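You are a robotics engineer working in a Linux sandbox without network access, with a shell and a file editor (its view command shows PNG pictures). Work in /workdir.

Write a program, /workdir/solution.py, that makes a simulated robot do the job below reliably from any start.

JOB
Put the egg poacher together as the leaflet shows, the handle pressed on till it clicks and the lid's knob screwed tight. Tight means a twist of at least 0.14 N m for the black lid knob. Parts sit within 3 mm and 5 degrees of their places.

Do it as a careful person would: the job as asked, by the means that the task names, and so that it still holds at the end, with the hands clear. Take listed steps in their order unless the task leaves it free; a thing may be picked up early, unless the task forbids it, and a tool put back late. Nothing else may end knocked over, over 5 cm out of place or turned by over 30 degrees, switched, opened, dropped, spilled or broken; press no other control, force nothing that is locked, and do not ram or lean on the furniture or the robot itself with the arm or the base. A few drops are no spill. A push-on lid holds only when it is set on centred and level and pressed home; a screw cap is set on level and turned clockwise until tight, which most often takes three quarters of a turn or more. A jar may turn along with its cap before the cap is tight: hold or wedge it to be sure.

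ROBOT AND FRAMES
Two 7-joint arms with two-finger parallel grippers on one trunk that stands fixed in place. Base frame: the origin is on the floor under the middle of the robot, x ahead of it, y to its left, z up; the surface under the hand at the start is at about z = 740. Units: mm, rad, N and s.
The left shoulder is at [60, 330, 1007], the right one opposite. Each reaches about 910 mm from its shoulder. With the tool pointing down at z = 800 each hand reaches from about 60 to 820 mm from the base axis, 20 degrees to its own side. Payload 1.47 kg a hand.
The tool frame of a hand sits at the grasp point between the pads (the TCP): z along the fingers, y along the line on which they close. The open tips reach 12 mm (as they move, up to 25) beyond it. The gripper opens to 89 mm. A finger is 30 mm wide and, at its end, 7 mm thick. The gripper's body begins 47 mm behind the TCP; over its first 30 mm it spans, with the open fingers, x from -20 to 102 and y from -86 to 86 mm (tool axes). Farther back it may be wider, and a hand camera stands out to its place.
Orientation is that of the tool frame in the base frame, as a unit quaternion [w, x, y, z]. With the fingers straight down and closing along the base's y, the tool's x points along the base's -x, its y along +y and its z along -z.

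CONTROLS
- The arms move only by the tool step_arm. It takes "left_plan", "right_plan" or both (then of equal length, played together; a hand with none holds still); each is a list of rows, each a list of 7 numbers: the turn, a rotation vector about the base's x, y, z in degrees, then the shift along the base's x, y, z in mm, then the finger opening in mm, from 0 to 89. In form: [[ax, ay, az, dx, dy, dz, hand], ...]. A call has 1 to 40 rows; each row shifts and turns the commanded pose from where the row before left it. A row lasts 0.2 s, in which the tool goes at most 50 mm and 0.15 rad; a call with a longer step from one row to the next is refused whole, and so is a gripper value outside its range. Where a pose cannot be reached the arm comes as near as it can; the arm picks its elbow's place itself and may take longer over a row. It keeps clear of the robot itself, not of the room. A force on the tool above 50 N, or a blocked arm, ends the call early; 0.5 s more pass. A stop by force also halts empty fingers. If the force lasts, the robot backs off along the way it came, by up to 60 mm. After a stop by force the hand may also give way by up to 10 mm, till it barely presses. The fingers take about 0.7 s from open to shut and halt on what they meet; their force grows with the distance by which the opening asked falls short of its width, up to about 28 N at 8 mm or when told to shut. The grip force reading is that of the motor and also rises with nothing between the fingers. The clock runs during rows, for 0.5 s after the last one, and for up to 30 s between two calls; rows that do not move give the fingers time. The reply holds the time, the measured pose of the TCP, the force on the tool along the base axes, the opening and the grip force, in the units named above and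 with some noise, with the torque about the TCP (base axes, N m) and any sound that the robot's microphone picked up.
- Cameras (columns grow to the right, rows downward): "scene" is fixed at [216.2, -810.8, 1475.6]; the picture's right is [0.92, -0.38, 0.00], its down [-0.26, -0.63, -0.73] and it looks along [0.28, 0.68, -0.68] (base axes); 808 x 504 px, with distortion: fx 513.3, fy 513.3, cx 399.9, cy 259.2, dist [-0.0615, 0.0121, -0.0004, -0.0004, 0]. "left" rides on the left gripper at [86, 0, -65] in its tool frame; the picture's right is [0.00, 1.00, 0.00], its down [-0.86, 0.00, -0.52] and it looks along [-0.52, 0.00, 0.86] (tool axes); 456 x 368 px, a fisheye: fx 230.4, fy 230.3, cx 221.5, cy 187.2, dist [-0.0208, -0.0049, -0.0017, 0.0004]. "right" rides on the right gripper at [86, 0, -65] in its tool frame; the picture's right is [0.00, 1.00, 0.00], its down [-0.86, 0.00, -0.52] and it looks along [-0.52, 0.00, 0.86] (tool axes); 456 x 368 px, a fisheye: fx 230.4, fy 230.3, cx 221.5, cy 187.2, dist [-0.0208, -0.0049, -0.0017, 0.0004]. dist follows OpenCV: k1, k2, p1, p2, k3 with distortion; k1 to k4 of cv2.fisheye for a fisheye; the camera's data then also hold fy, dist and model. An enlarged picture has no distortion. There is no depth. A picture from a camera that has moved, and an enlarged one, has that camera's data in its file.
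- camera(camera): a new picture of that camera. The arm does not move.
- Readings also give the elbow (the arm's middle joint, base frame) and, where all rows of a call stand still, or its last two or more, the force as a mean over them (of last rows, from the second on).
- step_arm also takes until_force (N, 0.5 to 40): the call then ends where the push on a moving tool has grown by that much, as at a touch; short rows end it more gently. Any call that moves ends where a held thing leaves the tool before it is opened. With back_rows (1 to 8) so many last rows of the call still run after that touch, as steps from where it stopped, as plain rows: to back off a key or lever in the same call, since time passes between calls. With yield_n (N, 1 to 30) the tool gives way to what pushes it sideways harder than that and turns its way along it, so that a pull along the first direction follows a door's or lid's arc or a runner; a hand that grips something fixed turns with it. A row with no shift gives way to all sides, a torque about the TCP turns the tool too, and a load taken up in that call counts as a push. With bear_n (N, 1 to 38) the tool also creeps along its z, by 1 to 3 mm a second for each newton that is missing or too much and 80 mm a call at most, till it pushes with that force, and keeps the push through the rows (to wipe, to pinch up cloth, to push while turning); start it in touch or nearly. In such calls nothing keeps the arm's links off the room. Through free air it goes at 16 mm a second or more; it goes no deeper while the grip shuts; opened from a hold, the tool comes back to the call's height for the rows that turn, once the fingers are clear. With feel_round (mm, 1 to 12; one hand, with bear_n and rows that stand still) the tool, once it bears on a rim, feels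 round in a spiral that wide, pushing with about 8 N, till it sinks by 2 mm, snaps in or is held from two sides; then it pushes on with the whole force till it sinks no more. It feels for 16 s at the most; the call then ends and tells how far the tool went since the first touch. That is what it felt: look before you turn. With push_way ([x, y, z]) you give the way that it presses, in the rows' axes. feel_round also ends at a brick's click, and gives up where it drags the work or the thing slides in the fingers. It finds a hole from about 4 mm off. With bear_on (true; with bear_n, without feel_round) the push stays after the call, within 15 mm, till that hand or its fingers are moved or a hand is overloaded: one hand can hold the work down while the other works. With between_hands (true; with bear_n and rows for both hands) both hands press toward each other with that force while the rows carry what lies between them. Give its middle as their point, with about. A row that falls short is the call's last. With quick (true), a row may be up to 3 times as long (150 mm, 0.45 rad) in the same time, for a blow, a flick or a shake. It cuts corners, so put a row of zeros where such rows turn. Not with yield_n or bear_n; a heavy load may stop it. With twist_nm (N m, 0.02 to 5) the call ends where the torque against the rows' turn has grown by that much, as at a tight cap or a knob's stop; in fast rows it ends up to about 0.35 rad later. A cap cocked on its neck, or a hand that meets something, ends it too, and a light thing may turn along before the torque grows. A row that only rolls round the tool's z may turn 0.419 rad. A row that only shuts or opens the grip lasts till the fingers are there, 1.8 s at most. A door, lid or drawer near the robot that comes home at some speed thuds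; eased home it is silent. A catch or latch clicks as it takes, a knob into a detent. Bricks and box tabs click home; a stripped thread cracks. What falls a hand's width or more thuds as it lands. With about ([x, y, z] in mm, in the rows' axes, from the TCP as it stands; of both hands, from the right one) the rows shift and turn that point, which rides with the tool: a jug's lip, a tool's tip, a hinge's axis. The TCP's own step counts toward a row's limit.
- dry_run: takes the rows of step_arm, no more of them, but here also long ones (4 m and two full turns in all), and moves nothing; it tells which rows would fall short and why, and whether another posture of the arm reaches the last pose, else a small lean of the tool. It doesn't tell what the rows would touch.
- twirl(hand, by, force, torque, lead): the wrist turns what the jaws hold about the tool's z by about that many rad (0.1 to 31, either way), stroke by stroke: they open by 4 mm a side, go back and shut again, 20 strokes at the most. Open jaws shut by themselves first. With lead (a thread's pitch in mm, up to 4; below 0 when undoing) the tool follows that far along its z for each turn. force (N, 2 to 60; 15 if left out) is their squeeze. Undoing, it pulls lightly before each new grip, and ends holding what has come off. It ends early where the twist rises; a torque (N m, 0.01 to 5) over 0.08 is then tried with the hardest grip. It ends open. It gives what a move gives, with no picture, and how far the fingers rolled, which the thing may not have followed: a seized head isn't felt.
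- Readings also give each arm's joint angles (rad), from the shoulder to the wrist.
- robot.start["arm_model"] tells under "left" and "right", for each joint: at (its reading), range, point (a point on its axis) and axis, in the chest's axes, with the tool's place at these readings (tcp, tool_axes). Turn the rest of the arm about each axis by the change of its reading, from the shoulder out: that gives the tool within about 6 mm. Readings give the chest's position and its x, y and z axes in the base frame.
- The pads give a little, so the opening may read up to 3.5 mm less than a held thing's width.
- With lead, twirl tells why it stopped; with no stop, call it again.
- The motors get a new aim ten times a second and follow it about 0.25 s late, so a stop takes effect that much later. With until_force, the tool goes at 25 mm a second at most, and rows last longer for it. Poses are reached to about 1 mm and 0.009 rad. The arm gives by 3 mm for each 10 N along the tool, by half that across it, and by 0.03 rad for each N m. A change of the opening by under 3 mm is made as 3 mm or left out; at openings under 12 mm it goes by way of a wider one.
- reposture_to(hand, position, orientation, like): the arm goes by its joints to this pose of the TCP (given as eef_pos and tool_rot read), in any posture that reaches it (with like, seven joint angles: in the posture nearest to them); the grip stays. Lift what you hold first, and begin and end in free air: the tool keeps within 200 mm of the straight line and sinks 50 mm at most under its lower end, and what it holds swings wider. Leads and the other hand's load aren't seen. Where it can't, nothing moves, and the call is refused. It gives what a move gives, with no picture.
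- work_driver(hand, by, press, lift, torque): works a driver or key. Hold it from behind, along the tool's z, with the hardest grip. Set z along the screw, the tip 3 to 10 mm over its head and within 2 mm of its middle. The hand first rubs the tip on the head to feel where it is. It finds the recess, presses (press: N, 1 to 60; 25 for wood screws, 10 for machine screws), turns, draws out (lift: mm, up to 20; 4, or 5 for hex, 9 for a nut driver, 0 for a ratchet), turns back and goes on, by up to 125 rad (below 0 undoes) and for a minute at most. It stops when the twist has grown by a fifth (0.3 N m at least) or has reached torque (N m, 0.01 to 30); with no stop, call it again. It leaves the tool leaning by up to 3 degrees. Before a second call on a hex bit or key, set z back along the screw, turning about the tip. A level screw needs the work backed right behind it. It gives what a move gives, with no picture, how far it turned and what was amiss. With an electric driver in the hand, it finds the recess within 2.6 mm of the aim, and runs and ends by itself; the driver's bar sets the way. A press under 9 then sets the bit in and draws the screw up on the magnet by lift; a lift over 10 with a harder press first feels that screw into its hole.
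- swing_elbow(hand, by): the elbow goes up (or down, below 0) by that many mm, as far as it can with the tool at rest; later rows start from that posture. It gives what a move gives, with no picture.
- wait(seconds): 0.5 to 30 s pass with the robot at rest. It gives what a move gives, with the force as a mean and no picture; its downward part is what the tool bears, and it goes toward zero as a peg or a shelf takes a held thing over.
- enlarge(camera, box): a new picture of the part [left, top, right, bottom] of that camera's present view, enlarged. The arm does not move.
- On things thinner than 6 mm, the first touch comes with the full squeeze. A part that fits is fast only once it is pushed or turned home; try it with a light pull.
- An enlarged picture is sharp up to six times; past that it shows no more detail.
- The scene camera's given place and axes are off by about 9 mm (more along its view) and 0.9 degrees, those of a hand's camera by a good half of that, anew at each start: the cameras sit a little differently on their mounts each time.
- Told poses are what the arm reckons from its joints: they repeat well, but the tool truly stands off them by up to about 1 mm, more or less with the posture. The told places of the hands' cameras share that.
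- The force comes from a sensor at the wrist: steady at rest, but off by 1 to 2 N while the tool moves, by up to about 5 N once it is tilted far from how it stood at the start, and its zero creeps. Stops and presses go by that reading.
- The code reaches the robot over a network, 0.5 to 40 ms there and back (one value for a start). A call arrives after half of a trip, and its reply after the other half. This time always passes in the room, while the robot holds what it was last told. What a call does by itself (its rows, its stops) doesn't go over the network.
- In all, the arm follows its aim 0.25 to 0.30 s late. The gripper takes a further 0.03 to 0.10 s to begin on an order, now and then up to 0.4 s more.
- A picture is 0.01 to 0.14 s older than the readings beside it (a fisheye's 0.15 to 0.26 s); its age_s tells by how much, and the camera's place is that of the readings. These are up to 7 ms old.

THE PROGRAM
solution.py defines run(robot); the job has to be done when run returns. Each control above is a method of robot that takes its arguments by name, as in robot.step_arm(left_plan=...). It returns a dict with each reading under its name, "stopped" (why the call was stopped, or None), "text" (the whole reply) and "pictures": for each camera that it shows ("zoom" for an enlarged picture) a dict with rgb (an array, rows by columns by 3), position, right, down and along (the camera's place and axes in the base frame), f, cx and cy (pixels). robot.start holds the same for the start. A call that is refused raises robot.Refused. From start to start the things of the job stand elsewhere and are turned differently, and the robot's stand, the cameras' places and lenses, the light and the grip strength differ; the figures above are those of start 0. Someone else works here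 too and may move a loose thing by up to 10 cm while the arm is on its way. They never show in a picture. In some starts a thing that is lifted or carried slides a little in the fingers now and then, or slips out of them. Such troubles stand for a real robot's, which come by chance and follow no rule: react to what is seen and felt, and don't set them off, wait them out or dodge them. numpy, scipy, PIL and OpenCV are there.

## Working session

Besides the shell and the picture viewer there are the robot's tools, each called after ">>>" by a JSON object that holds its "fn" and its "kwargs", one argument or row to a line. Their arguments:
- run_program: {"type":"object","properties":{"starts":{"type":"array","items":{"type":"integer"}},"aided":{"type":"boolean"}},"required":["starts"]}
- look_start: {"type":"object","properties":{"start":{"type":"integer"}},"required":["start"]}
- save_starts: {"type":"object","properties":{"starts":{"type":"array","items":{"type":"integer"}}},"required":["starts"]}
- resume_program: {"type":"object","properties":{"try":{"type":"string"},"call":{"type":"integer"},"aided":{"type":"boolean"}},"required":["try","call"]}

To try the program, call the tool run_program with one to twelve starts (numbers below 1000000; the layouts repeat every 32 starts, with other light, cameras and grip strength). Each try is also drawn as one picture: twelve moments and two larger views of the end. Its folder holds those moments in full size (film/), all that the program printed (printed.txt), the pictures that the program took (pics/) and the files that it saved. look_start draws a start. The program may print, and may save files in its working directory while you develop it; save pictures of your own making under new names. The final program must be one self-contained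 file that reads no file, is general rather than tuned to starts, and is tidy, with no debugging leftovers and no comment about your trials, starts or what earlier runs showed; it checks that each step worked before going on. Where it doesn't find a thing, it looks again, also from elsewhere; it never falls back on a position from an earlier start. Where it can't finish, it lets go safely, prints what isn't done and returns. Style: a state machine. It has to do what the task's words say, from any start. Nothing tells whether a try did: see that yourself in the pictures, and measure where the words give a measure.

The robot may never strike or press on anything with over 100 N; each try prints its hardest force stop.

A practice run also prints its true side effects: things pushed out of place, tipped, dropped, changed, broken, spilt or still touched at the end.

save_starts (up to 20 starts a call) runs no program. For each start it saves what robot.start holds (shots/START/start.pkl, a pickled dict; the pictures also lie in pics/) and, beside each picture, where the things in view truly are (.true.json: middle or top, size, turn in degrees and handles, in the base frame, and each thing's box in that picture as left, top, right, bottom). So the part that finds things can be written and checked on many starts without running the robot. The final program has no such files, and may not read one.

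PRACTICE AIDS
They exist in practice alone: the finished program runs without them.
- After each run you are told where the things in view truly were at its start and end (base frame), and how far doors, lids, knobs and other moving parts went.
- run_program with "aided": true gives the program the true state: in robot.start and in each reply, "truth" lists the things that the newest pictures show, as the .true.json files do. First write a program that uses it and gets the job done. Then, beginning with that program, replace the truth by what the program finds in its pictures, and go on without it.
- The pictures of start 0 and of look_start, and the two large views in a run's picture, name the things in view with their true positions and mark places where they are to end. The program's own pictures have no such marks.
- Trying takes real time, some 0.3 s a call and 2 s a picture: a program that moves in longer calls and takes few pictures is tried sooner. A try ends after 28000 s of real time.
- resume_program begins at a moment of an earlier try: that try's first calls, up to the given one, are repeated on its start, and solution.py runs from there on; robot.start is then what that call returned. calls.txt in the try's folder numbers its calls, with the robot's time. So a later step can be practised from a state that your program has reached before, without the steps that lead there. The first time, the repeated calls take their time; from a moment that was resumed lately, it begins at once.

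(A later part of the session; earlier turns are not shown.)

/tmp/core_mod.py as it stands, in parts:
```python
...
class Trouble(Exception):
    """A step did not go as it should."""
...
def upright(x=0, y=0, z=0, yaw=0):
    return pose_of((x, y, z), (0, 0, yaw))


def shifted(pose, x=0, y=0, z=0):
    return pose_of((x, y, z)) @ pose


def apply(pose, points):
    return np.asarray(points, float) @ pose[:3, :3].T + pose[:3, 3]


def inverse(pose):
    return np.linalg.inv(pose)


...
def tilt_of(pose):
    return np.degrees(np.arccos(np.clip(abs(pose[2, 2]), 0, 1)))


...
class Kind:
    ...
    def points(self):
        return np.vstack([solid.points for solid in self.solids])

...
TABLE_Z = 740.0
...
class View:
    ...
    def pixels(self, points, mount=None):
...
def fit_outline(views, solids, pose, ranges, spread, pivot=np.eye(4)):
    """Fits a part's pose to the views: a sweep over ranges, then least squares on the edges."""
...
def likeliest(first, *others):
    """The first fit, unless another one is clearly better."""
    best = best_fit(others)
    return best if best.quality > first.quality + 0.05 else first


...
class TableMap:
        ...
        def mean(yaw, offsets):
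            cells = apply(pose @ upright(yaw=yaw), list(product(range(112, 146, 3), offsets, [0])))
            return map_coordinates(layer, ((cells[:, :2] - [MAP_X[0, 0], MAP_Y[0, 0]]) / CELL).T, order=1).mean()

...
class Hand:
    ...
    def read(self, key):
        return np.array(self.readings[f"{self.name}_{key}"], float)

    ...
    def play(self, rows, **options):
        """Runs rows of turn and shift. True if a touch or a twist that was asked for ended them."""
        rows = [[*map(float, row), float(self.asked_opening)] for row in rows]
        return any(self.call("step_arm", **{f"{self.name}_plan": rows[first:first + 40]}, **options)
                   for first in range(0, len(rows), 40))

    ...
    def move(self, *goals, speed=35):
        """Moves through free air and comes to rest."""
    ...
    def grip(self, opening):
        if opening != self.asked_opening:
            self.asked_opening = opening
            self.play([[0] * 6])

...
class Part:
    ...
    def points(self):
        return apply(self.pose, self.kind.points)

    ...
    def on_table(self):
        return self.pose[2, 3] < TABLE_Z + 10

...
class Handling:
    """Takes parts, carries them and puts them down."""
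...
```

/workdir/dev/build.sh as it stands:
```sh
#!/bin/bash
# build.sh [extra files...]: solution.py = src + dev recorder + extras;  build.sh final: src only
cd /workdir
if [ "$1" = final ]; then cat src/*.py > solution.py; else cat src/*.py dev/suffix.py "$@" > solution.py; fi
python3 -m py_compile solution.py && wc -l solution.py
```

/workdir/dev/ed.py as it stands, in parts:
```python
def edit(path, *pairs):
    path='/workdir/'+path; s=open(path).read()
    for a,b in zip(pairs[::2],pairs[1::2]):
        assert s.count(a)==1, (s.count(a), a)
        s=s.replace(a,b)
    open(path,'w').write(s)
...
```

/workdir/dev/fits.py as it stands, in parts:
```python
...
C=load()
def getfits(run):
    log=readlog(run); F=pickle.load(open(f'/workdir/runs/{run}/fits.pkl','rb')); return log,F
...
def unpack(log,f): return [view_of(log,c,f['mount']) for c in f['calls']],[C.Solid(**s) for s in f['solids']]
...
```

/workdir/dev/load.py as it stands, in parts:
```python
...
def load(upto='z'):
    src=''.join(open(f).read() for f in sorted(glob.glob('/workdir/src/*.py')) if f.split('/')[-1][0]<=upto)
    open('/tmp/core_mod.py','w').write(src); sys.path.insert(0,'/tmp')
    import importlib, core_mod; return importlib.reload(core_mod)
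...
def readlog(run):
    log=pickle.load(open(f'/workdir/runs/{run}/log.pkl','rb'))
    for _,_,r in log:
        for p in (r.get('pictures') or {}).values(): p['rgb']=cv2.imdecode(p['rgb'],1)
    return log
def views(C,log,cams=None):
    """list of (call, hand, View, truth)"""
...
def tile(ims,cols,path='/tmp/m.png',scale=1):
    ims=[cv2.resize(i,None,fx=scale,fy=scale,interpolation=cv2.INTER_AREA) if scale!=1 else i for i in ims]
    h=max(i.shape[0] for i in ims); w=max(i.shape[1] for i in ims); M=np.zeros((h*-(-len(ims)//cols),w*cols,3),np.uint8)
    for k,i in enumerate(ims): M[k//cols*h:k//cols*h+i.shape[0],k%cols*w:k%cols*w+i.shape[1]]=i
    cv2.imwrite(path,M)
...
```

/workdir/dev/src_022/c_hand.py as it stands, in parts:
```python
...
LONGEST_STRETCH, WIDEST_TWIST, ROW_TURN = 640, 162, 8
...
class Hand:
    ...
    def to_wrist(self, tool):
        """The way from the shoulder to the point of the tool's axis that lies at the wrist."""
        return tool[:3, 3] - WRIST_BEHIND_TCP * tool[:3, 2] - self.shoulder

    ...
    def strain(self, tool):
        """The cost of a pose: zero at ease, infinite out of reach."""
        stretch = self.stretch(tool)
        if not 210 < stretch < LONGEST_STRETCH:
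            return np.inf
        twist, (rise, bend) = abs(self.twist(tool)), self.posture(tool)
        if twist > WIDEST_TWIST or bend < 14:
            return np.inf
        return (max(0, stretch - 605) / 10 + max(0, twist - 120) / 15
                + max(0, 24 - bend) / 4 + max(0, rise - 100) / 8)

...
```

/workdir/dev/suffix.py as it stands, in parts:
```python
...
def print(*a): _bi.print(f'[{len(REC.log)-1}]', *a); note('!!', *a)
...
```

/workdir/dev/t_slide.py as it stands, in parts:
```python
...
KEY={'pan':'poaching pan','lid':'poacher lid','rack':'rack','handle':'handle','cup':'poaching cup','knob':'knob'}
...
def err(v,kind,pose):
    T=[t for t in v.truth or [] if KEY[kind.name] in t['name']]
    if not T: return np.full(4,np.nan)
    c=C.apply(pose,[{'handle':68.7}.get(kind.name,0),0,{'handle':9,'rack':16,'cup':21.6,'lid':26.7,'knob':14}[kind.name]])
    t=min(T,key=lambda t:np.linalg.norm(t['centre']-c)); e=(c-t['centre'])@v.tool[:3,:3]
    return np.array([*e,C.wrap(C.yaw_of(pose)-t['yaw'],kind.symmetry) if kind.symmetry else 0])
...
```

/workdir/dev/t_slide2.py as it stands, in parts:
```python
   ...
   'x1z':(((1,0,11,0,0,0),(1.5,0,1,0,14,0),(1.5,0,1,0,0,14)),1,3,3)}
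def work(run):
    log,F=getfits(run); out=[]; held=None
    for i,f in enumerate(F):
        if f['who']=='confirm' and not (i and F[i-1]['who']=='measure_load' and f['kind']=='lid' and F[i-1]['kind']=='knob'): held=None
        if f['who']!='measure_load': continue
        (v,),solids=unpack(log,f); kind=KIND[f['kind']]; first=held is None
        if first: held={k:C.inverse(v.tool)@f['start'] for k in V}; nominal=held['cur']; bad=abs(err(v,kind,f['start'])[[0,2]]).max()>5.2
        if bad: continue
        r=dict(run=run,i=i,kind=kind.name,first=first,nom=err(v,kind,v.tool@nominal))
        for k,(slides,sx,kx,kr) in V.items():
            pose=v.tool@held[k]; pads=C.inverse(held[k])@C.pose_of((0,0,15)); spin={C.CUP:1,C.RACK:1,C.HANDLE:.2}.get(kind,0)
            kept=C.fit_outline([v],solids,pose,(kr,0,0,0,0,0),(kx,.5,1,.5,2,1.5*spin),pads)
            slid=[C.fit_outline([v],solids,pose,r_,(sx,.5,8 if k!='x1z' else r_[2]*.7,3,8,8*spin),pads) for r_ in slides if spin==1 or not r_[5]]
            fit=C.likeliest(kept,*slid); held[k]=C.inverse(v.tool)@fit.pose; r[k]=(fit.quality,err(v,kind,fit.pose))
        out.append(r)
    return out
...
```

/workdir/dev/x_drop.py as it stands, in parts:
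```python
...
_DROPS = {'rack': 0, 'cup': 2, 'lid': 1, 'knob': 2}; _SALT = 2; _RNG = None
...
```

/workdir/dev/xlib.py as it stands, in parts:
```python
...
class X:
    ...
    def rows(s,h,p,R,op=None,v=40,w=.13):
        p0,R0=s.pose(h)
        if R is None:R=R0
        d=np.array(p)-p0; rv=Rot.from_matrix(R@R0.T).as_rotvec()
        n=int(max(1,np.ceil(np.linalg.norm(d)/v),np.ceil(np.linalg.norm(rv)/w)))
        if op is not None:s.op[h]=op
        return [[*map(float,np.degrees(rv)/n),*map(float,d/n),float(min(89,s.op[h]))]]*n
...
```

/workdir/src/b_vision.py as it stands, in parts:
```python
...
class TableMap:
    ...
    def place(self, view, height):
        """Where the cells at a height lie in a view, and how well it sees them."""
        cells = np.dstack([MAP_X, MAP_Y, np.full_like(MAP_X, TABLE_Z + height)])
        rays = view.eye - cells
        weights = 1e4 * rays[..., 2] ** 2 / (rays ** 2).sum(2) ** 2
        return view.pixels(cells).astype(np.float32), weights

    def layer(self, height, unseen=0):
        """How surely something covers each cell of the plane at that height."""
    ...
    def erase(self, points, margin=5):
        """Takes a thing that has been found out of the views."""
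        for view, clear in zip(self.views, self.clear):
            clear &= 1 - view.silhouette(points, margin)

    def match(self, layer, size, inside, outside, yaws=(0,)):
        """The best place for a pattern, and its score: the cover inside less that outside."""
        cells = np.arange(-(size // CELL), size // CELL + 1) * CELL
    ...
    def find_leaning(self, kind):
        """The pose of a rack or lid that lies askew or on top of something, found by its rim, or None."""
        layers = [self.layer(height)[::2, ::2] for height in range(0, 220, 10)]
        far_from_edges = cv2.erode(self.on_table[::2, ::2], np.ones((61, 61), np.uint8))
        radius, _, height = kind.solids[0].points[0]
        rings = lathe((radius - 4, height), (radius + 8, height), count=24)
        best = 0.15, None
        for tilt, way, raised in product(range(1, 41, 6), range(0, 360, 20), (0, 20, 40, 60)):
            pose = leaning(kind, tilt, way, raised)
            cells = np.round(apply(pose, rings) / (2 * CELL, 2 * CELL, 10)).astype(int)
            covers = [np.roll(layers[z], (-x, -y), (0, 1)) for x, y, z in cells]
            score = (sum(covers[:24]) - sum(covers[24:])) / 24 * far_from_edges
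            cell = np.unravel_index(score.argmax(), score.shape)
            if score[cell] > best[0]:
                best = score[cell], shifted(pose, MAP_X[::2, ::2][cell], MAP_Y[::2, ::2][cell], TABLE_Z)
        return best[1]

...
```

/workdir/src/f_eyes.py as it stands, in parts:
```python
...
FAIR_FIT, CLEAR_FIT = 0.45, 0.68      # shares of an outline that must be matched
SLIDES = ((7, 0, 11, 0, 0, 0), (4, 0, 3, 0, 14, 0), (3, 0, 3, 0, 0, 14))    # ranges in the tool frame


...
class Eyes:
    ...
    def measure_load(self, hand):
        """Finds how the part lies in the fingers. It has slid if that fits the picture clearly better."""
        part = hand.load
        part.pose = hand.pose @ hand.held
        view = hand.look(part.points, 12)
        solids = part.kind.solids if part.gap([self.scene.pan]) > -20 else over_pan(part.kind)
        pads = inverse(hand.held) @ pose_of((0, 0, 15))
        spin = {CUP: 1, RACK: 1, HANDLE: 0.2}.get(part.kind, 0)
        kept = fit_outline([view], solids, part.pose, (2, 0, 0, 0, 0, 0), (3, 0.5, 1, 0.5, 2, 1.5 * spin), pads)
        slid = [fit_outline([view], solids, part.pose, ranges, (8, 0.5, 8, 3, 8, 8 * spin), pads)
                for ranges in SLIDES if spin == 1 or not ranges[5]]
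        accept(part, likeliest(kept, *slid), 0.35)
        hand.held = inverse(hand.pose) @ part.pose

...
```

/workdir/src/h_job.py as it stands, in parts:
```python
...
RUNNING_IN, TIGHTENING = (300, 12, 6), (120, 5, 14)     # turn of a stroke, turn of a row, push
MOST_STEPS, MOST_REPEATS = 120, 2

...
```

View /tmp/m.png

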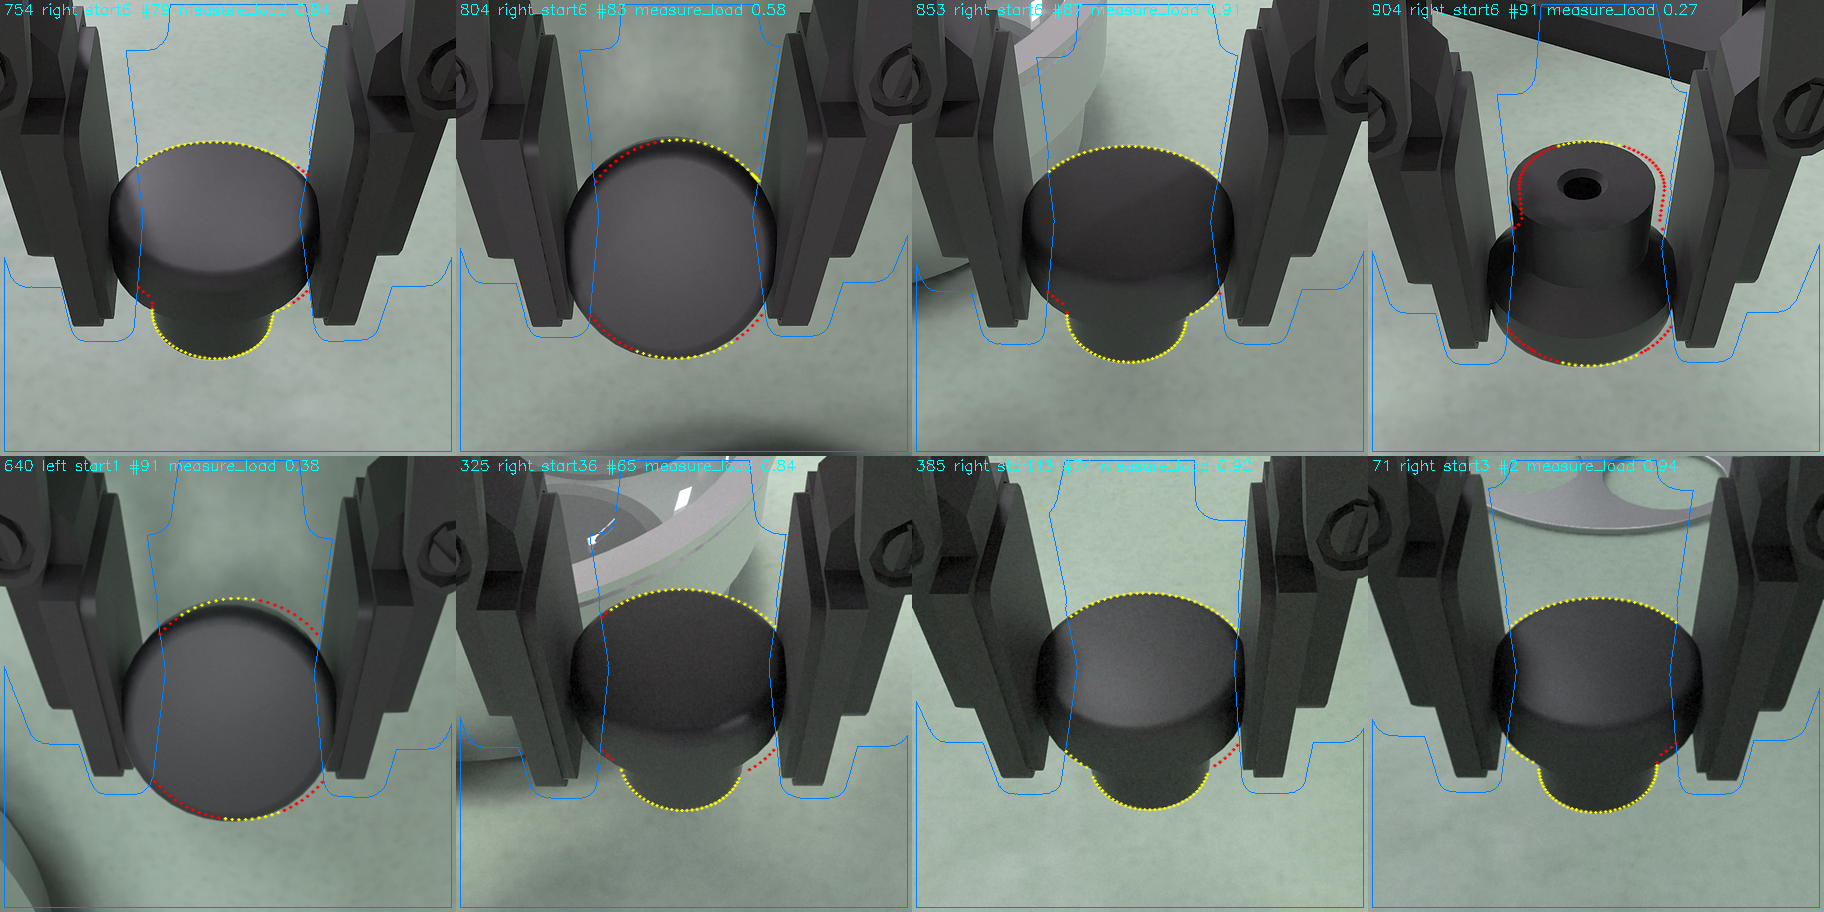

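```bash
cd /workdir/dev; python3 - <<'EOF'
s=open('t_slide2.py').read()
s=s[:s.index("V={")]+"""S=((1,0,11,0,0,0),(1.5,0,1,0,14,0),(1.5,0,1,0,0,14))
V={'cur':(.5,False),'free':(1.5,False),'reset':(1.5,True)}
"""+s[s.index("def work"):]
s=s.replace("for k,(slides,sx,kx,kr) in V.items():","for k,(sy,reset) in V.items():")
a=s.index("            kept=C"); b=s.index("        out.append(r)")
s=s[:a]+"""            kept=C.fit_outline([v],solids,pose,(3,0,0,0,0,0),(3,sy,1,.5,2,1.5*spin),pads)
            slid=[C.fit_outline([v],solids,pose,r_,(1,sy,r_[2]*.7,3,8,8*spin),pads) for r_ in S if spin==1 or not r_[5]]
            fit=C.likeliest(kept,*slid); new=C.inverse(v.tool)@fit.pose
            if reset: new[1,3]-=(new@pads)[1,3]
            held[k]=new; p=v.tool@new
            T=[t for t in v.truth or [] if KEY[kind.name] in t['name']]
            tl=min(T,key=lambda t:np.linalg.norm(t['centre']-p[:3,3]))['tilt'] if T else 0
            r[k]=(fit.quality,np.r_[err(v,kind,p),C.tilt_of(p)-tl])
"""+s[b:]
s=s.replace("bad=abs(err(v,kind,f['start'])[[0,2]]).max()>5.2","bad=abs(err(v,kind,f['start'])[[0,2]]).max()>5.2 or f['start'][2,3]<805 and kind is C.KNOB and len(solids)==2 and solids[0].points[:,2].min()>1")
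open('t_slide2.py','w').write(s)
EOF
time python3 t_slide2.py '02[0-5]*'
```

```text
lid cur 61 rms [1.07, 0.62, 0.43, 0.0, 0.37] max [2.4 1.7 0.9 0.  1. ] n>2.5 [0 0 0 0 0] q [0.72, 0.74, 0.78, 0.78]
lid free 61 rms [1.05, 0.98, 0.45, 0.0, 0.41] max [2.4 2.1 1.  0.  0.8] n>2.5 [0 0 0 0 0] q [0.72, 0.74, 0.77, 0.79]
lid reset 61 rms [1.07, 0.49, 0.45, 0.0, 0.38] max [2.4 1.6 1.  0.  0.8] n>2.5 [0 0 0 0 0] q [0.72, 0.74, 0.77, 0.79]
rack cur 43 rms [0.89, 0.8, 0.82, 0.36, 0.48] max [2.4 1.9 1.8 0.8 1. ] n>2.5 [0 0 0 0 0] q [0.77, 0.8, 0.81, 0.82]
rack free 43 rms [0.9, 0.86, 0.82, 0.36, 0.48] max [2.4 2.  1.8 0.8 1. ] n>2.5 [0 0 0 0 0] q [0.76, 0.81, 0.81, 0.82]
rack reset 43 rms [0.89, 0.53, 0.82, 0.36, 0.48] max [2.4 1.4 1.8 0.8 1. ] n>2.5 [0 0 0 0 0] q [0.76, 0.8, 0.8, 0.82]
handle cur 47 rms [0.89, 0.8, 0.56, 0.42, 0.36] max [1.9 1.9 1.3 0.9 0.8] n>2.5 [0 0 0 0 0] q [0.46, 0.48, 0.49, 0.58]
handle free 47 rms [0.87, 0.84, 0.7, 0.35, 0.48] max [1.9 2.1 3.3 0.8 2.2] n>2.5 [0 0 1 0 0] q [0.7, 0.71, 0.77, 0.89]
handle reset 47 rms [0.81, 0.44, 0.72, 0.34, 0.46] max [1.9 0.9 3.2 0.8 2.2] n>2.5 [0 0 1 0 0] q [0.7, 0.71, 0.77, 0.86]
cup cur 181 rms [1.23, 0.86, 1.08, 0.92, 0.55] max [2.9 2.2 2.1 6.  1.7] n>2.5 [10  0  0  5  0] q [0.43, 0.48, 0.52, 0.55]
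cup free 181 rms [1.26, 0.96, 1.13, 0.58, 0.51] max [3.2 2.3 2.4 6.  1.4] n>2.5 [10  0  0  1  0] q [0.52, 0.56, 0.58, 0.58]
cup reset 181 rms [1.26, 0.55, 1.13, 0.84, 0.52] max [3.2 1.5 2.4 6.  1.6] n>2.5 [10  0  0  4  0] q [0.51, 0.56, 0.57, 0.58]
knob cur 34 rms [0.87, 0.75, 0.54, 0.0, 0.87] max [2.7 1.5 1.2 0.  3.6] n>2.5 [1 0 0 0 2] q [0.84, 0.85, 0.88, 0.9]
knob free 34 rms [0.89, 0.85, 0.54, 0.0, 0.38] max [2.7 1.9 1.2 0.  0.9] n>2.5 [1 0 0 0 0] q [0.94, 0.97, 0.97, 0.97]
knob reset 34 rms [0.89, 0.55, 0.54, 0.0, 0.38] max [2.7 1.3 1.2 0.  0.9] n>2.5 [1 0 0 0 0] q [0.92, 0.97, 0.97, 0.99]
real	3m3.141s
user	5m53.833s
sys	0m2.366s
```

```bash
cd /workdir/dev; cat > tmp_e.py <<'EOF'
from t_slide import *
R=pickle.load(open('/tmp/slide2.pkl','rb')); rows={}
runs=sorted({r['run'] for r in R})
for run in runs:
    log,F=getfits(run)
    for r in R:
        if r['run']!=run or r['first']: continue
        i=r['i']; j=i-1 if r['kind']=='handle' else i+1
        if j>=len(F) or F[j]['who'] not in('measure_lug','confirm_pan','confirm'): continue
        f=F[j]; vs,_=unpack(log,f); v=vs[-1]
        if f['kind']=='pan':
            T=[t for t in v.truth if 'poaching pan' in t['name']]
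            if not T: continue
            t=T[0]; true=C.upright(*t['centre'],t['yaw'])@C.upright(-23.4); pt=[130,0,0] if r['kind']=='handle' else [0,0,0]
            e=C.apply(f['pose'],pt)-C.apply(true,pt)
        else:
            T=[t for t in v.truth if 'poacher lid' in t['name']]
            if not T: continue
            e=f['pose'][:3,3]-T[0]['centre']
        e[2]=0; e=e@v.tool[:3,:3]
        rows.setdefault(r['kind'],[]).append([[r[k][1][0]-e[0],r[k][1][1]-e[1]] for k in('cur','free','reset')])
for k,a in rows.items():
    a=np.array(a); a=a[~np.isnan(a).any((1,2))]; print(k,len(a),'mean',a.mean(0).round(2).tolist(),'rms (x,y) cur/free/reset',np.sqrt((a**2).mean(0)).round(2).tolist())
EOF
python3 tmp_e.py; cd ../runs; for d in 02[1-5]*; do awk '/== HOOK_HANDLE/{s="H"} /== SET_KNOB/{s="K"} /== PRESS|== SCREW|== CHECK|== SEAT/{s=""} /\] touch/{if(s)c[s]++} END{printf "%s/%s ", c["H"], c["K"]}' $d/notes.txt; done
```

```text
handle 43 mean [[0.1, -0.15], [0.13, -0.1], [0.16, -0.37]] rms (x,y) cur/free/reset [[0.77, 0.74], [0.81, 0.72], [0.81, 0.75]]
rack 36 mean [[0.05, -0.09], [0.05, -0.11], [0.06, 0.01]] rms (x,y) cur/free/reset [[0.47, 0.63], [0.46, 0.67], [0.46, 0.73]]
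cup 151 mean [[-0.56, 0.21], [-0.62, 0.2], [-0.62, 0.34]] rms (x,y) cur/free/reset [[0.84, 0.75], [0.86, 0.68], [0.86, 1.09]]
lid 38 mean [[-0.94, -0.64], [-0.92, -0.62], [-0.93, -0.64]] rms (x,y) cur/free/reset [[1.77, 1.4], [1.74, 1.52], [1.74, 1.38]]
knob 25 mean [[-0.23, 0.22], [-0.22, 0.28], [-0.22, -0.03]] rms (x,y) cur/free/reset [[0.75, 0.64], [0.74, 0.65], [0.74, 0.76]]
1/1 1/1 1/1 2/1 1/1 1/1 1/1 1/1 1/1 1/2 1/1 2/1 1/1 1/1 3/ 4/1 1/1 1/1 1/1 1/1 1/2 1/1 / 1/ 1/ 1/ 1/ 1/ 5/ 1/1 1/ 1/ 1/1 38/ 1/ 
```

```bash
cd /workdir/dev; ls ../runs/025_start0 ../runs/025_start0/film | head -40; python3 - <<'EOF'
from ed import *
edit('src/f_eyes.py','''SLIDES = ((7, 0, 11, 0, 0, 0), (4, 0, 3, 0, 14, 0), (3, 0, 3, 0, 0, 14))    # ranges in the tool frame
''','''SLIDES = (      # ranges in the tool frame: a part sinks, swings about the pads or spins between them
    (1, 0, 11, 0, 0, 0), (1.5, 0, 1, 0, 14, 0), (1.5, 0, 1, 0, 0, 14))
''','''        kept = fit_outline([view], solids, part.pose, (2, 0, 0, 0, 0, 0), (3, 0.5, 1, 0.5, 2, 1.5 * spin), pads)
        slid = [fit_outline([view], solids, part.pose, ranges, (8, 0.5, 8, 3, 8, 8 * spin), pads)
''','''        kept = fit_outline([view], solids, part.pose, (3, 0, 0, 0, 0, 0), (3, 1.5, 1, 0.5, 2, 1.5 * spin), pads)
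        slid = [fit_outline([view], solids, part.pose, ranges, (1, 1.5, 0.7 * ranges[2], 3, 8, 8 * spin), pads)
''')
edit('src/b_vision.py','''        layers = [self.layer(height)[::2, ::2] for height in range(0, 220, 10)]
        far_from_edges = cv2.erode(self.on_table[::2, ::2], np.ones((61, 61), np.uint8))
''','''        for view, clear in zip(self.views, self.clear):
            table = self.place(view, 0)[0][self.on_table > 0].astype(np.int32)
            clear &= cv2.fillConvexPoly(0 * clear, cv2.convexHull(table), 1)
        layers = [self.layer(height)[::2, ::2] for height in range(0, 220, 10)]
''','/ 24 * far_from_edges','/ 24 * self.on_table[::2, ::2]')
edit('src/c_hand.py','''        if twist > WIDEST_TWIST or bend < 14:
''','''        across = tilt_of(tool) > 55 and self.side * (self.shoulder + self.to_wrist(tool))[1] < 0
        if twist > WIDEST_TWIST or bend < 14 or across:
''','''        """The cost of a pose: zero at ease, infinite out of reach."""''','''        """The cost of a pose: zero at ease, infinite out of reach or across the other arm's way."""''')
edit('src/h_job.py','MOST_STEPS, MOST_REPEATS = 120, 2','MOST_STEPS, MOST_REPEATS = 150, 5')
EOF
sed -i "s/^cases=\[/cases=[('025_start7','lid'),/" t_lean.py; python3 t_lean.py
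```

```text
../runs/025_start0:
calls.txt
film
film.png
fits.pkl
log.pkl
notes.txt
pics
printed.txt
solution.py

../runs/025_start0/film:
00_0s.png
01_42s.png
02_90s.png
03_131s.png
04_213s.png
05_299s.png
06_467s.png
07_644s.png
08_797s.png
09_934s.png
10_1152s.png
11_1330s.png
025_start7 lid [] true [571.  11. 811.] 31 found (array([568.,   6., 799.]), 25) 6.9
024_start0 lid [] true [550.  99. 803.] 24 found (array([549., 100., 799.]), 25) 7.0
024_start5 rack [] true [585. -95. 822.] 1 found (array([583., -94., 825.]), 7) 8.3
024_start6 rack [] true [546. -71. 820.] 0 found (array([550., -72., 825.]), 7) 8.0
024_start0 rack [] true [ 574. -191.  793.] 24 found (array([ 574., -192.,  793.]), 25) 7.5
024_start1 rack [] true [ 551. -215.  788.] 21 found (array([ 554., -210.,  784.]), 19) 7.8
024_start3 rack [] true [ 495. -193.  793.] 24 found (array([ 492., -191.,  793.]), 25) 7.7
024_start7 rack [] true [ 498. -255.  788.] 20 found (array([ 497., -255.,  784.]), 19) 7.6
```

```bash
cd /workdir/dev; python3 slips.py '025*' | cut -c1-230; sed -n '/TEST DROP cup 0/,/^\[29/p' ../runs/025_start7/notes.txt | cut -c1-160; python3 - <<'EOF'
import pickle,numpy as np
log=pickle.load(open('/workdir/runs/025_start7/log.pkl','rb'))
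for i in (599,600,601,602,603,604,605,606,607,608):
    n,k,r=log[i]; print(i,n,r.get('time_s'),r.get('left_eef_pos'),r.get('left_opening'),r.get('left_grip_force'),r.get('left_contact_force'),r.get('stopped'))
EOF
```

```text
025_start5 143 right t 254.6 since grip 1.8 grip at [324. 276. 779.] w 72.0 now [324. 277. 840.] op 65.5 row 7 / 7 [0. 0. 0. 0. 0. 0.] None
     -> black poaching cup [283. 287. 761.] tilt 0 off [-41.  10.]
025_start7 257 right t 453.8 since grip 9.9 grip at [ 455. -328.  778.] w 72.0 now [ 578. -135.  806.] op 66.5 row 16 / 29 [ 0.  0.  0.  0.  0. -1.] None
     -> black poaching cup [ 577. -134.  781.] tilt 0 off [-1.  1.]
025_start7 400 left t 694.9 since grip 1.9 grip at [792. 221. 778.] w 69.5 now [792. 221. 840.] op 65.5 row 7 / 7 [0. 0. 0. 0. 0. 0.] None
     -> black poaching cup [793. 184. 761.] tilt 0 off [  1. -37.]
025_start7 608 left t 1049.8 since grip 12.4 grip at [569.  27. 837.] w 25.5 now [402.  88. 807.] op 19.5 row 18 / 29 [ 0.  0.  0.  0.  0. -1.] None
     -> glass poacher lid [401.  88. 766.] tilt 0 off [-1. -0.]
[212] !! SEAT_CUP: TEST DROP cup 0
[212] == RECOVER
[214] == SURVEY
[239] tilted []
[239] map [[190, -745], [190, 575], [1042, 575], [1042, -745]] leaflet (array([808., -72.]), 0) [('pan', 582, -80), ('lid', 540, 182), ('cup', 695, 398), ('cup'
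[239] == SEAT_CUP
[241]   fit#27 inspect cup q 1.00 n 298 moved [-0.  0.  0.] [0.  0.  1.4] err [ 0.8 -1.2  0.6] yaw 0.4
[241] cup direct 0.6 right f180 p0 a0 s0 -> [ 580. -134.] yaw -93
[243]   fit#28 measure_pan pan q 0.96 n 306 moved [-0.3 -1.2  0. ] [0.  0.  0.8] err [ 1.3 -0.7  0. ] yaw -0.2
[247]   fit#29 confirm cup q 0.92 n 302 moved [-1.1 -0.2  0. ] [0. 0. 0.] err [ 0.3 -0.3  0.6] yaw 0.4
[252]   fit#30 measure_load cup q 0.87 n 260 moved [-0.5  0.1 -0.7] [-0.1  0.1  0. ] err [-0.5  0.5 -0.5] yaw 0.5
[254]   fit#31 measure_load cup q 0.78 n 260 moved [ 0.4  0.  -0.6] [-0. -0. -0.] err [ 0.  -0.5 -0.3] yaw 0.1
[255]   fit#32 confirm_pan pan q 0.91 n 128 moved [-0.4 -0.9  0. ] [ 0.  0. -0.] err [ 0.4 -1.   0. ] yaw -0.3
[257]    stop stopped in row 16 (right hand): the held thing left the tool; the commanded pose is now the measured one
[257] !! SEAT_CUP: stopped in row 16 (right hand): the held thing left the tool; the commanded pose is now the measured one
[257] == RECOVER
[259] == SURVEY
[284] tilted []
[284] map [[190, -732], [190, 572], [1042, 572], [1042, -732]] leaflet (array([808., -72.]), 0) [('pan', 580, -80), ('lid', 540, 182), ('cup', 695, 398), ('cup'
[286]   fit#33 measure_pan pan q 0.97 n 304 moved [1.5 0.4 0. ] [ 0.   0.  -0.2] err [ 1.3 -1.   0. ] yaw -0.2
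[288]   fit#34 measure_seated cup q 0.18 n 298 moved [ 0.1 -0.1  0. ] [0.  0.  0.3] err [61.7 52.4  0.6] yaw 83.1
[290]   fit#35 measure_seated cup q 0.12 n 298 moved [-0.1 -0.1  0. ] [ 0.   0.  -0.5] err [  5.5 109.    0.6] yaw -163.7
599 step_arm 1032.0 [569.1, 27.4, 881.5] 56.0 0.1 [0.3, -0.3, -0.5] None
600 step_arm 1036.0 [568.8, 27.4, 836.2] 56.0 0.0 [0.4, -0.1, -0.2] None
601 step_arm 1037.4 [568.9, 27.4, 837.1] 25.5 22.6 [0.6, 1.9, 1.8] None
602 step_arm 1038.8 [568.2, 27.4, 866.7] 25.5 22.5 [0.3, -0.1, -3.8] None
603 camera None None None None None None
604 step_arm 1041.9 [458.4, 67.4, 871.6] 25.5 22.6 [0.2, -0.6, -3.4] None
605 step_arm 1044.2 [400.7, 91.1, 859.6] 25.5 22.5 [0.2, -0.6, -3.6] None
606 camera None None None None None None
607 step_arm 1045.5 [400.7, 88.9, 859.7] 25.5 22.1 [0.2, -0.3, -3.6] None
608 step_arm 1049.8 [402.0, 88.1, 807.1] 19.5 0.0 [0.3, -0.8, -0.6] stopped in row 18 (left hand): the held thing left the tool; the commanded pose is now the measured one
```

```bash
cd /workdir/dev; cat > x_late.py <<'EOF'

# development only: lets parts fall just above their seats, to practise the recovery
_SALT = 1; _RNG = None; _DROPS = None; _SETS = [{'handle': 1}, {'rack': 1, 'cup': 2, 'lid': 1, 'knob': 1}]
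def _maybe(hand, goal):
    global _RNG, _DROPS
    if _RNG is None:
        _RNG = np.random.default_rng(int(REC.start['pictures']['scene']['rgb'].sum()) + _SALT); _DROPS = dict(_SETS[_MODE])
    kind = hand.load.kind
    if _DROPS.get(kind.name) and goal[2, 3] > TABLE_Z + 10:
        _DROPS[kind.name] -= 1
        h = _RNG.uniform(15, 35)
        hand.move(shifted(goal @ inverse(hand.held), z=h)); hand.grip(min(89, kind.width + 14)); hand.play([[0] * 6] * 3)
        raise Trouble(f'TEST DROP {kind.name} from {h:.0f}')
_ll, _so = Handling.lower_load, Handling.slip_over
def _a(self, hand, goal): _maybe(hand, goal); return _ll(self, hand, goal)
def _b(self, hand, goal, *a): _maybe(hand, goal); return _so(self, hand, goal, *a)
Handling.lower_load, Handling.slip_over = _a, _b
EOF
printf '_MODE = 0\nMOST_REPEATS = 1\nJob.press_handle = lambda self: State.DONE\n' > /tmp/mode.py; ./build.sh dev/x_late.py /tmp/mode.py
```

```text
2063 solution.py
```

>>> {"fn": "run_program", "kwargs": {
  "starts": [0,1,4,8,9,10],
  "aided": true
}}

```text
start 0: the program ran to its end; ended at 234 s after 136 calls; force stops 0; side effects: none; picture: runs/026_start0/film.png
truly, at the start (base frame, mm): steel poaching pan middle [614.0, -53.0, 772.0], turned -51.0 degrees; cup rack middle [564.0, -221.0, 756.0], turned -50.0 degrees; black poaching cup middle [714.0, 110.0, 761.0], turned -56.0 degrees; black poaching cup middle [718.0, 261.0, 761.0], turned 68.0 degrees; black poaching cup middle [643.0, 393.0, 761.0], turned 9.0 degrees; black poaching cup middle [462.0, 410.0, 761.0], turned -142.0 degrees; glass poacher lid middle [510.0, 212.0, 766.0], turned -93.0 degrees; black lid knob middle [640.0, -413.0, 754.0], turned 78.0 degrees; clip-on pan handle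 middle [517.0, -510.0, 749.0], turned 148.0 degrees
truly, at the end (base frame, mm): steel poaching pan middle [614.0, -53.0, 772.0], turned -51.0 degrees; cup rack middle [564.0, -221.0, 756.0], turned -50.0 degrees; black poaching cup middle [714.0, 110.0, 761.0], turned -56.0 degrees; black poaching cup middle [718.0, 261.0, 761.0], turned 68.0 degrees; black poaching cup middle [643.0, 393.0, 761.0], turned 9.0 degrees; black poaching cup middle [462.0, 410.0, 761.0], turned -142.0 degrees; glass poacher lid middle [510.0, 212.0, 766.0], turned -93.0 degrees; black lid knob middle [640.0, -413.0, 754.0], turned 78.0 degrees; clip-on pan handle middle [726.0, -196.0, 782.0], turned -51.0 degrees
[80] HOOK_HANDLE: TEST DROP handle from 22
[107] HOOK_HANDLE: no handle is found
[134] HOOK_HANDLE: no handle is found
[136] Not done: the handle is not on its lug; the handle has not clicked; the rack is not in; 4 of the cups are not in; the lid is not on; the knob is not on; the knob is not tight
[136] end; cpu 19

start 1: the program ran to its end; ended at 304 s after 176 calls; force stops 0; side effects: none; picture: runs/026_start1/film.png
truly, at the start (base frame, mm): steel poaching pan middle [596.0, -47.0, 772.0], turned -48.0 degrees; cup rack middle [533.0, -331.0, 756.0], turned 7.0 degrees; black poaching cup middle [714.0, 49.0, 761.0], turned -51.0 degrees; black poaching cup middle [738.0, 339.0, 761.0], turned 71.0 degrees; black poaching cup middle [641.0, 493.0, 761.0], turned -64.0 degrees; black poaching cup middle [474.0, 473.0, 761.0], turned 11.0 degrees; glass poacher lid middle [519.0, 232.0, 766.0], turned -104.0 degrees; black lid knob middle [720.0, -258.0, 754.0], turned -152.0 degrees; clip-on pan handle middle [645.0, -497.0,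 749.0], turned -170.0 degrees
truly, at the end (base frame, mm): steel poaching pan middle [596.0, -47.0, 772.0], turned -48.0 degrees; cup rack middle [533.0, -331.0, 756.0], turned 7.0 degrees; black poaching cup middle [714.0, 49.0, 761.0], turned -51.0 degrees; black poaching cup middle [738.0, 339.0, 761.0], turned 71.0 degrees; black poaching cup middle [641.0, 493.0, 761.0], turned -64.0 degrees; black poaching cup middle [474.0, 473.0, 761.0], turned 11.0 degrees; glass poacher lid middle [519.0, 232.0, 766.0], turned -104.0 degrees; black lid knob middle [718.0, -261.0, 754.0], turned -152.0 degrees; clip-on pan handle middle [705.0, -197.0, 781.0], turned -51.0 degrees
[80] HOOK_HANDLE: TEST DROP handle from 23
[107] HOOK_HANDLE: no handle is found
[140] MAKE_ROOM: the fingers met something beside the knob
[174] MAKE_ROOM: the fingers met something beside the knob
[176] Not done: the handle is not on its lug; the handle has not clicked; the rack is not in; 4 of the cups are not in; the lid is not on; the knob is not on; the knob is not tight
[176] end; cpu 24

start 4: the program ran to its end; ended at 743 s after 622 calls; force stops 0; side effects: none; picture: runs/026_start4/film.png
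truly, at the start (base frame, mm): steel poaching pan middle [596.0, -47.0, 772.0], turned -48.0 degrees; cup rack middle [669.0, -316.0, 756.0], turned -96.0 degrees; black poaching cup middle [737.0, -10.0, 761.0], turned -9.0 degrees; black poaching cup middle [680.0, 217.0, 761.0], turned 12.0 degrees; black poaching cup middle [637.0, 495.0, 761.0], turned 55.0 degrees; black poaching cup middle [518.0, 408.0, 761.0], turned -3.0 degrees; glass poacher lid middle [483.0, 233.0, 766.0], turned -98.0 degrees; black lid knob middle [792.0, -149.0, 754.0], turned 65.0 degrees; clip-on pan handle middle [433.0, -504.0, 749.0], turned 154.0 degrees
truly, at the end (base frame, mm): steel poaching pan middle [592.0, -62.0, 772.0], turned -32.0 degrees; cup rack middle [669.0, -316.0, 756.0], turned -96.0 degrees; black poaching cup middle [737.0, -10.0, 761.0], turned -9.0 degrees; black poaching cup middle [680.0, 217.0, 761.0], turned 12.0 degrees; black poaching cup middle [637.0, 495.0, 761.0], turned 55.0 degrees; black poaching cup middle [518.0, 408.0, 761.0], turned -3.0 degrees; glass poacher lid middle [483.0, 233.0, 766.0], turned -98.0 degrees; black lid knob middle [800.0, -139.0, 754.0], turned 59.0 degrees; clip-on pan handle middle [400.0, 1.0, 749.0], turned 60.0 degrees
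[82] HOOK_HANDLE: TEST DROP handle from 28
[344] HOOK_HANDLE: the handle does not go on
[610] HOOK_HANDLE: the handle does not go on
[622] Not done: the handle is not on its lug; the handle has not clicked; the rack is not in; 4 of the cups are not in; the lid is not on; the knob is not on; the knob is not tight
[622] end; cpu 23

start 8: the program ran to its end; ended at 737 s after 607 calls; force stops 0; side effects: none; picture: runs/026_start8/film.png
truly, at the start (base frame, mm): steel poaching pan middle [594.0, -59.0, 772.0], turned -48.0 degrees; cup rack middle [574.0, -243.0, 756.0], turned -42.0 degrees; black poaching cup middle [728.0, 132.0, 761.0], turned -31.0 degrees; black poaching cup middle [703.0, 297.0, 761.0], turned -16.0 degrees; black poaching cup middle [818.0, 366.0, 761.0], turned -176.0 degrees; black poaching cup middle [466.0, 389.0, 761.0], turned 142.0 degrees; glass poacher lid middle [536.0, 215.0, 766.0], turned -88.0 degrees; black lid knob middle [852.0, -270.0, 754.0], turned -53.0 degrees; clip-on pan handle middle [574.0, -430.0, 749.0], turned -13.0 degrees
truly, at the end (base frame, mm): steel poaching pan middle [591.0, -71.0, 772.0], turned -34.0 degrees; cup rack middle [574.0, -243.0, 756.0], turned -42.0 degrees; black poaching cup middle [728.0, 132.0, 761.0], turned -31.0 degrees; black poaching cup middle [703.0, 297.0, 761.0], turned -16.0 degrees; black poaching cup middle [818.0, 366.0, 761.0], turned -176.0 degrees; black poaching cup middle [466.0, 389.0, 761.0], turned 142.0 degrees; glass poacher lid middle [536.0, 215.0, 766.0], turned -88.0 degrees; black lid knob middle [852.0, -270.0, 754.0], turned -53.0 degrees; clip-on pan handle middle [400.0, -1.0, 749.0], turned 60.0 degrees
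[80] HOOK_HANDLE: TEST DROP handle from 33
[334] HOOK_HANDLE: the handle does not go on
[595] HOOK_HANDLE: the handle does not go on
[607] Not done: the handle is not on its lug; the handle has not clicked; the rack is not in; 4 of the cups are not in; the lid is not on; the knob is not on; the knob is not tight
[607] end; cpu 22

start 9: the program ran to its end; ended at 230 s after 139 calls; force stops 0; side effects: none; picture: runs/026_start9/film.png
truly, at the start (base frame, mm): steel poaching pan middle [661.0, -107.0, 772.0], turned -51.0 degrees; cup rack middle [562.0, -305.0, 756.0], turned -87.0 degrees; black poaching cup middle [765.0, 84.0, 761.0], turned -55.0 degrees; black poaching cup middle [854.0, 218.0, 761.0], turned 95.0 degrees; black poaching cup middle [737.0, 413.0, 761.0], turned -49.0 degrees; black poaching cup middle [539.0, 389.0, 761.0], turned 41.0 degrees; glass poacher lid middle [598.0, 181.0, 766.0], turned -81.0 degrees; black lid knob middle [739.0, -441.0, 754.0], turned 81.0 degrees; clip-on pan handle middle [561.0, -514.0, 749.0], turned -13.0 degrees
truly, at the end (base frame, mm): steel poaching pan middle [661.0, -107.0, 772.0], turned -51.0 degrees; cup rack middle [562.0, -305.0, 756.0], turned -87.0 degrees; black poaching cup middle [765.0, 84.0, 761.0], turned -55.0 degrees; black poaching cup middle [854.0, 218.0, 761.0], turned 95.0 degrees; black poaching cup middle [737.0, 413.0, 761.0], turned -49.0 degrees; black poaching cup middle [539.0, 389.0, 761.0], turned 41.0 degrees; glass poacher lid middle [598.0, 181.0, 766.0], turned -81.0 degrees; black lid knob middle [739.0, -441.0, 754.0], turned 81.0 degrees; clip-on pan handle middle [770.0, -242.0, 781.0], turned -51.0 degrees
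[81] HOOK_HANDLE: TEST DROP handle from 18
[109] HOOK_HANDLE: no handle is found
[137] HOOK_HANDLE: no handle is found
[139] Not done: the handle is not on its lug; the handle has not clicked; the rack is not in; 4 of the cups are not in; the lid is not on; the knob is not on; the knob is not tight
[139] end; cpu 19

start 10: the program ran to its end; ended at 282 s after 163 calls; force stops 0; side effects: none; picture: runs/026_start10/film.png
truly, at the start (base frame, mm): steel poaching pan middle [553.0, -156.0, 772.0], turned -157.0 degrees; cup rack middle [527.0, -425.0, 756.0], turned -2.0 degrees; black poaching cup middle [782.0, -128.0, 761.0], turned -98.0 degrees; black poaching cup middle [781.0, 174.0, 761.0], turned 157.0 degrees; black poaching cup middle [746.0, 363.0, 761.0], turned 31.0 degrees; black poaching cup middle [450.0, 367.0, 761.0], turned -5.0 degrees; glass poacher lid middle [559.0, 139.0, 766.0], turned -63.0 degrees; black lid knob middle [689.0, -384.0, 754.0], turned 48.0 degrees; clip-on pan handle middle [544.0, -620.0, 749.0], turned -10.0 degrees
truly, at the end (base frame, mm): steel poaching pan middle [553.0, -156.0, 772.0], turned -157.0 degrees; cup rack middle [527.0, -425.0, 756.0], turned -2.0 degrees; black poaching cup middle [782.0, -128.0, 761.0], turned -98.0 degrees; black poaching cup middle [781.0, 174.0, 761.0], turned 157.0 degrees; black poaching cup middle [746.0, 363.0, 761.0], turned 31.0 degrees; black poaching cup middle [450.0, 367.0, 761.0], turned -5.0 degrees; glass poacher lid middle [559.0, 139.0, 766.0], turned -63.0 degrees; black lid knob middle [689.0, -384.0, 754.0], turned 48.0 degrees; clip-on pan handle middle [378.0, -214.0, 781.0], turned -159.0 degrees
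[82] HOOK_HANDLE: TEST DROP handle from 29
[110] HOOK_HANDLE: the handle is not where it was expected
[135] HOOK_HANDLE: no handle is found
[161] HOOK_HANDLE: no handle is found
[163] Not done: the handle is not on its lug; the handle has not clicked; the rack is not in; 4 of the cups are not in; the lid is not on; the knob is not on; the knob is not tight
[163] end; cpu 23
```

```bash
cd /workdir/runs; for s in 4 8; do sed -n '/TEST DROP/,$p' 026_start$s/notes.txt | grep -v "touch\|==" | cut -c1-190 | head -12; grep touch 026_start$s/notes.txt | head -4; done; grep -h tilted 026*/notes.txt | grep handle | cut -c1-150; cd ../dev; cat > tmp_e.py <<'EOF'
from load import *
C=load(); ims=[]
for s in (0,1,4,8,9,10):
    log=readlog(f'026_start{s}'); vs=[v for v in views(C,log) if v.call>83][:8]
    t=[t for v in vs for t in v.truth if 'handle' in t['name']][0]
    best=sorted(vs,key=lambda v:np.linalg.norm(v.pixels(np.array([t['centre']]))[0]-v.centre))
    for v in best[:2]:
        p=v.pixels(np.array([t['centre']]))[0]; im=cv2.getRectSubPix(v.rgb,(150,150),tuple(map(float,p)))
        ims.append(cv2.resize((255*(im[::-1,::-1,::-1]/255)**.7).astype(np.uint8),None,fx=2,fy=2,interpolation=cv2.INTER_CUBIC))
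tile(ims,6)
EOF
python3 tmp_e.py
```

```text
[82] !! HOOK_HANDLE: TEST DROP handle from 28
[110] tilted [('clip-on pan handle', [744.0, -142.0, 749.0], 180)]
[110] map [[1037, -683], [187, -681], [190, 621], [1041, 619]] leaflet (array([840., -12.]), 0) [('pan', 580, -30), ('lid', 485, 232), ('rack', 670, -315), ('handle', 798, -180), ('cup', 520
[112]   fit#6 inspect handle q 0.74 n 258 moved [ 1.7 -1.6  0. ] [0.  0.  0.6] err [-0.7  0.3  0. ] yaw -0.4 tilt 180/0
[112] handle direct inf None
[112] handle relay 4.3 right f0 p0 a45.0 s0 -> [366. -59.] yaw 60
[115]   fit#7 confirm handle q 0.86 n 233 moved [0.5 0.4 0. ] [ 0.   0.  -0.1] err [-0.1  0.3  0. ] yaw -0.5 tilt 180/0
[122]   fit#8 measure_load handle q 0.90 n 109 moved [-0.3 -0.7  0.3] [ 0.   0.1 -0.1] err [-0.5 -0.9 -0. ] yaw -0.4 tilt 180/0
[125]   fit#9 measure_load handle q 1.00 n 105 moved [ 0.2  0.5 -0.2] [-0.  -0.2  0.1] err [ 0.  -0.8  0.4] yaw -0.8 tilt 180/0
[127] put at 0.2
[132]   fit#10 inspect handle q 1.00 n 241 moved [ 0.1 -0.3  0. ] [ 0.   0.  -0.2] err [ 0.5 -0.2  0. ] yaw -0.2 tilt 180/0
[132] handle direct 0.2 right f0 p0 a0 s0 -> [ 667. -127.] yaw -48
[153] touch True [-0.2 -0.1 13.2]
[159] touch True [-0.2  0.7 13.3]
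[165] touch True [-0.3  0.3 13.3]
[168] touch True [ 0.5  0.2 13.4]
[80] !! HOOK_HANDLE: TEST DROP handle from 33
[106] tilted [('clip-on pan handle', [754.0, -151.0, 749.0], 180)]
[106] map [[190, -685], [190, 622], [1042, 622], [1042, -685]] leaflet (array([822.,  18.]), 0) [('pan', 580, -40), ('lid', 538, 218), ('rack', 575, -242), ('handle', 793, -207), ('cup', 468
[108]   fit#6 inspect handle q 0.93 n 244 moved [ 0.4 -1.3  0. ] [0.  0.  0.5] err [0.6 0.3 0. ] yaw -0.5 tilt 180/0
[108] handle direct inf None
[108] handle relay 4.3 right f0 p10 a90.0 s0 -> [341.  -4.] yaw 30
[111]   fit#7 confirm handle q 1.00 n 244 moved [-0.4 -0.3  0. ] [0. 0. 0.] err [0.2 0.4 0. ] yaw -0.5 tilt 180/0
[116]   fit#8 measure_load handle q 0.98 n 121 moved [0.4 0.5 0.1] [0.1 0.2 0.1] err [ 1.  -0.2  0.5] yaw -0.5 tilt 180/0
[119]   fit#9 measure_load handle q 0.97 n 122 moved [-0.3 -0.8 -3.4] [ 0. -2. -0.] err [ 0.3 -0.3 -0.7] yaw -0.2 tilt 180/2
[121] put at -0.4
[126]   fit#10 inspect handle q 0.99 n 244 moved [ 0.8 -0.7  0. ] [0.  0.  0.5] err [-0.2  0.3  0. ] yaw -0.5 tilt 180/0
[126] handle direct 0.1 right f0 p0 a0 s0 -> [ 665. -138.] yaw -49
[144] touch True [ 0.8  0.7 12.9]
[150] touch True [ 0.8  0.4 12.9]
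[156] touch True [ 0.8  0.6 13. ]
[160] touch True [ 0.2  0.3 13. ]
[107] tilted [('clip-on pan handle', [726.0, -196.0, 782.0], 30)]
[134] tilted [('clip-on pan handle', [726.0, -196.0, 782.0], 30)]
[107] tilted [('clip-on pan handle', [705.0, -197.0, 781.0], 90)]
[133] tilted [('clip-on pan handle', [705.0, -197.0, 781.0], 90)]
[167] tilted [('clip-on pan handle', [705.0, -197.0, 781.0], 90)]
[108] tilted [('clip-on pan handle', [378.0, -214.0, 781.0], 90)]
[135] tilted [('clip-on pan handle', [378.0, -214.0, 781.0], 90)]
[161] tilted [('clip-on pan handle', [378.0, -214.0, 781.0], 90)]
[110] tilted [('clip-on pan handle', [744.0, -142.0, 749.0], 180)]
[381] tilted [('clip-on pan handle', [400.0, 1.0, 810.0], 179), ('clip-on pan handle', [400.0, 1.0, 749.0], 180)]
[106] tilted [('clip-on pan handle', [754.0, -151.0, 749.0], 180)]
[371] tilted [('clip-on pan handle', [431.0, -1.0, 810.0], 180), ('clip-on pan handle', [430.0, -1.0, 749.0], 180)]
[109] tilted [('clip-on pan handle', [770.0, -242.0, 781.0], 22)]
[137] tilted [('clip-on pan handle', [770.0, -242.0, 781.0], 22)]
```

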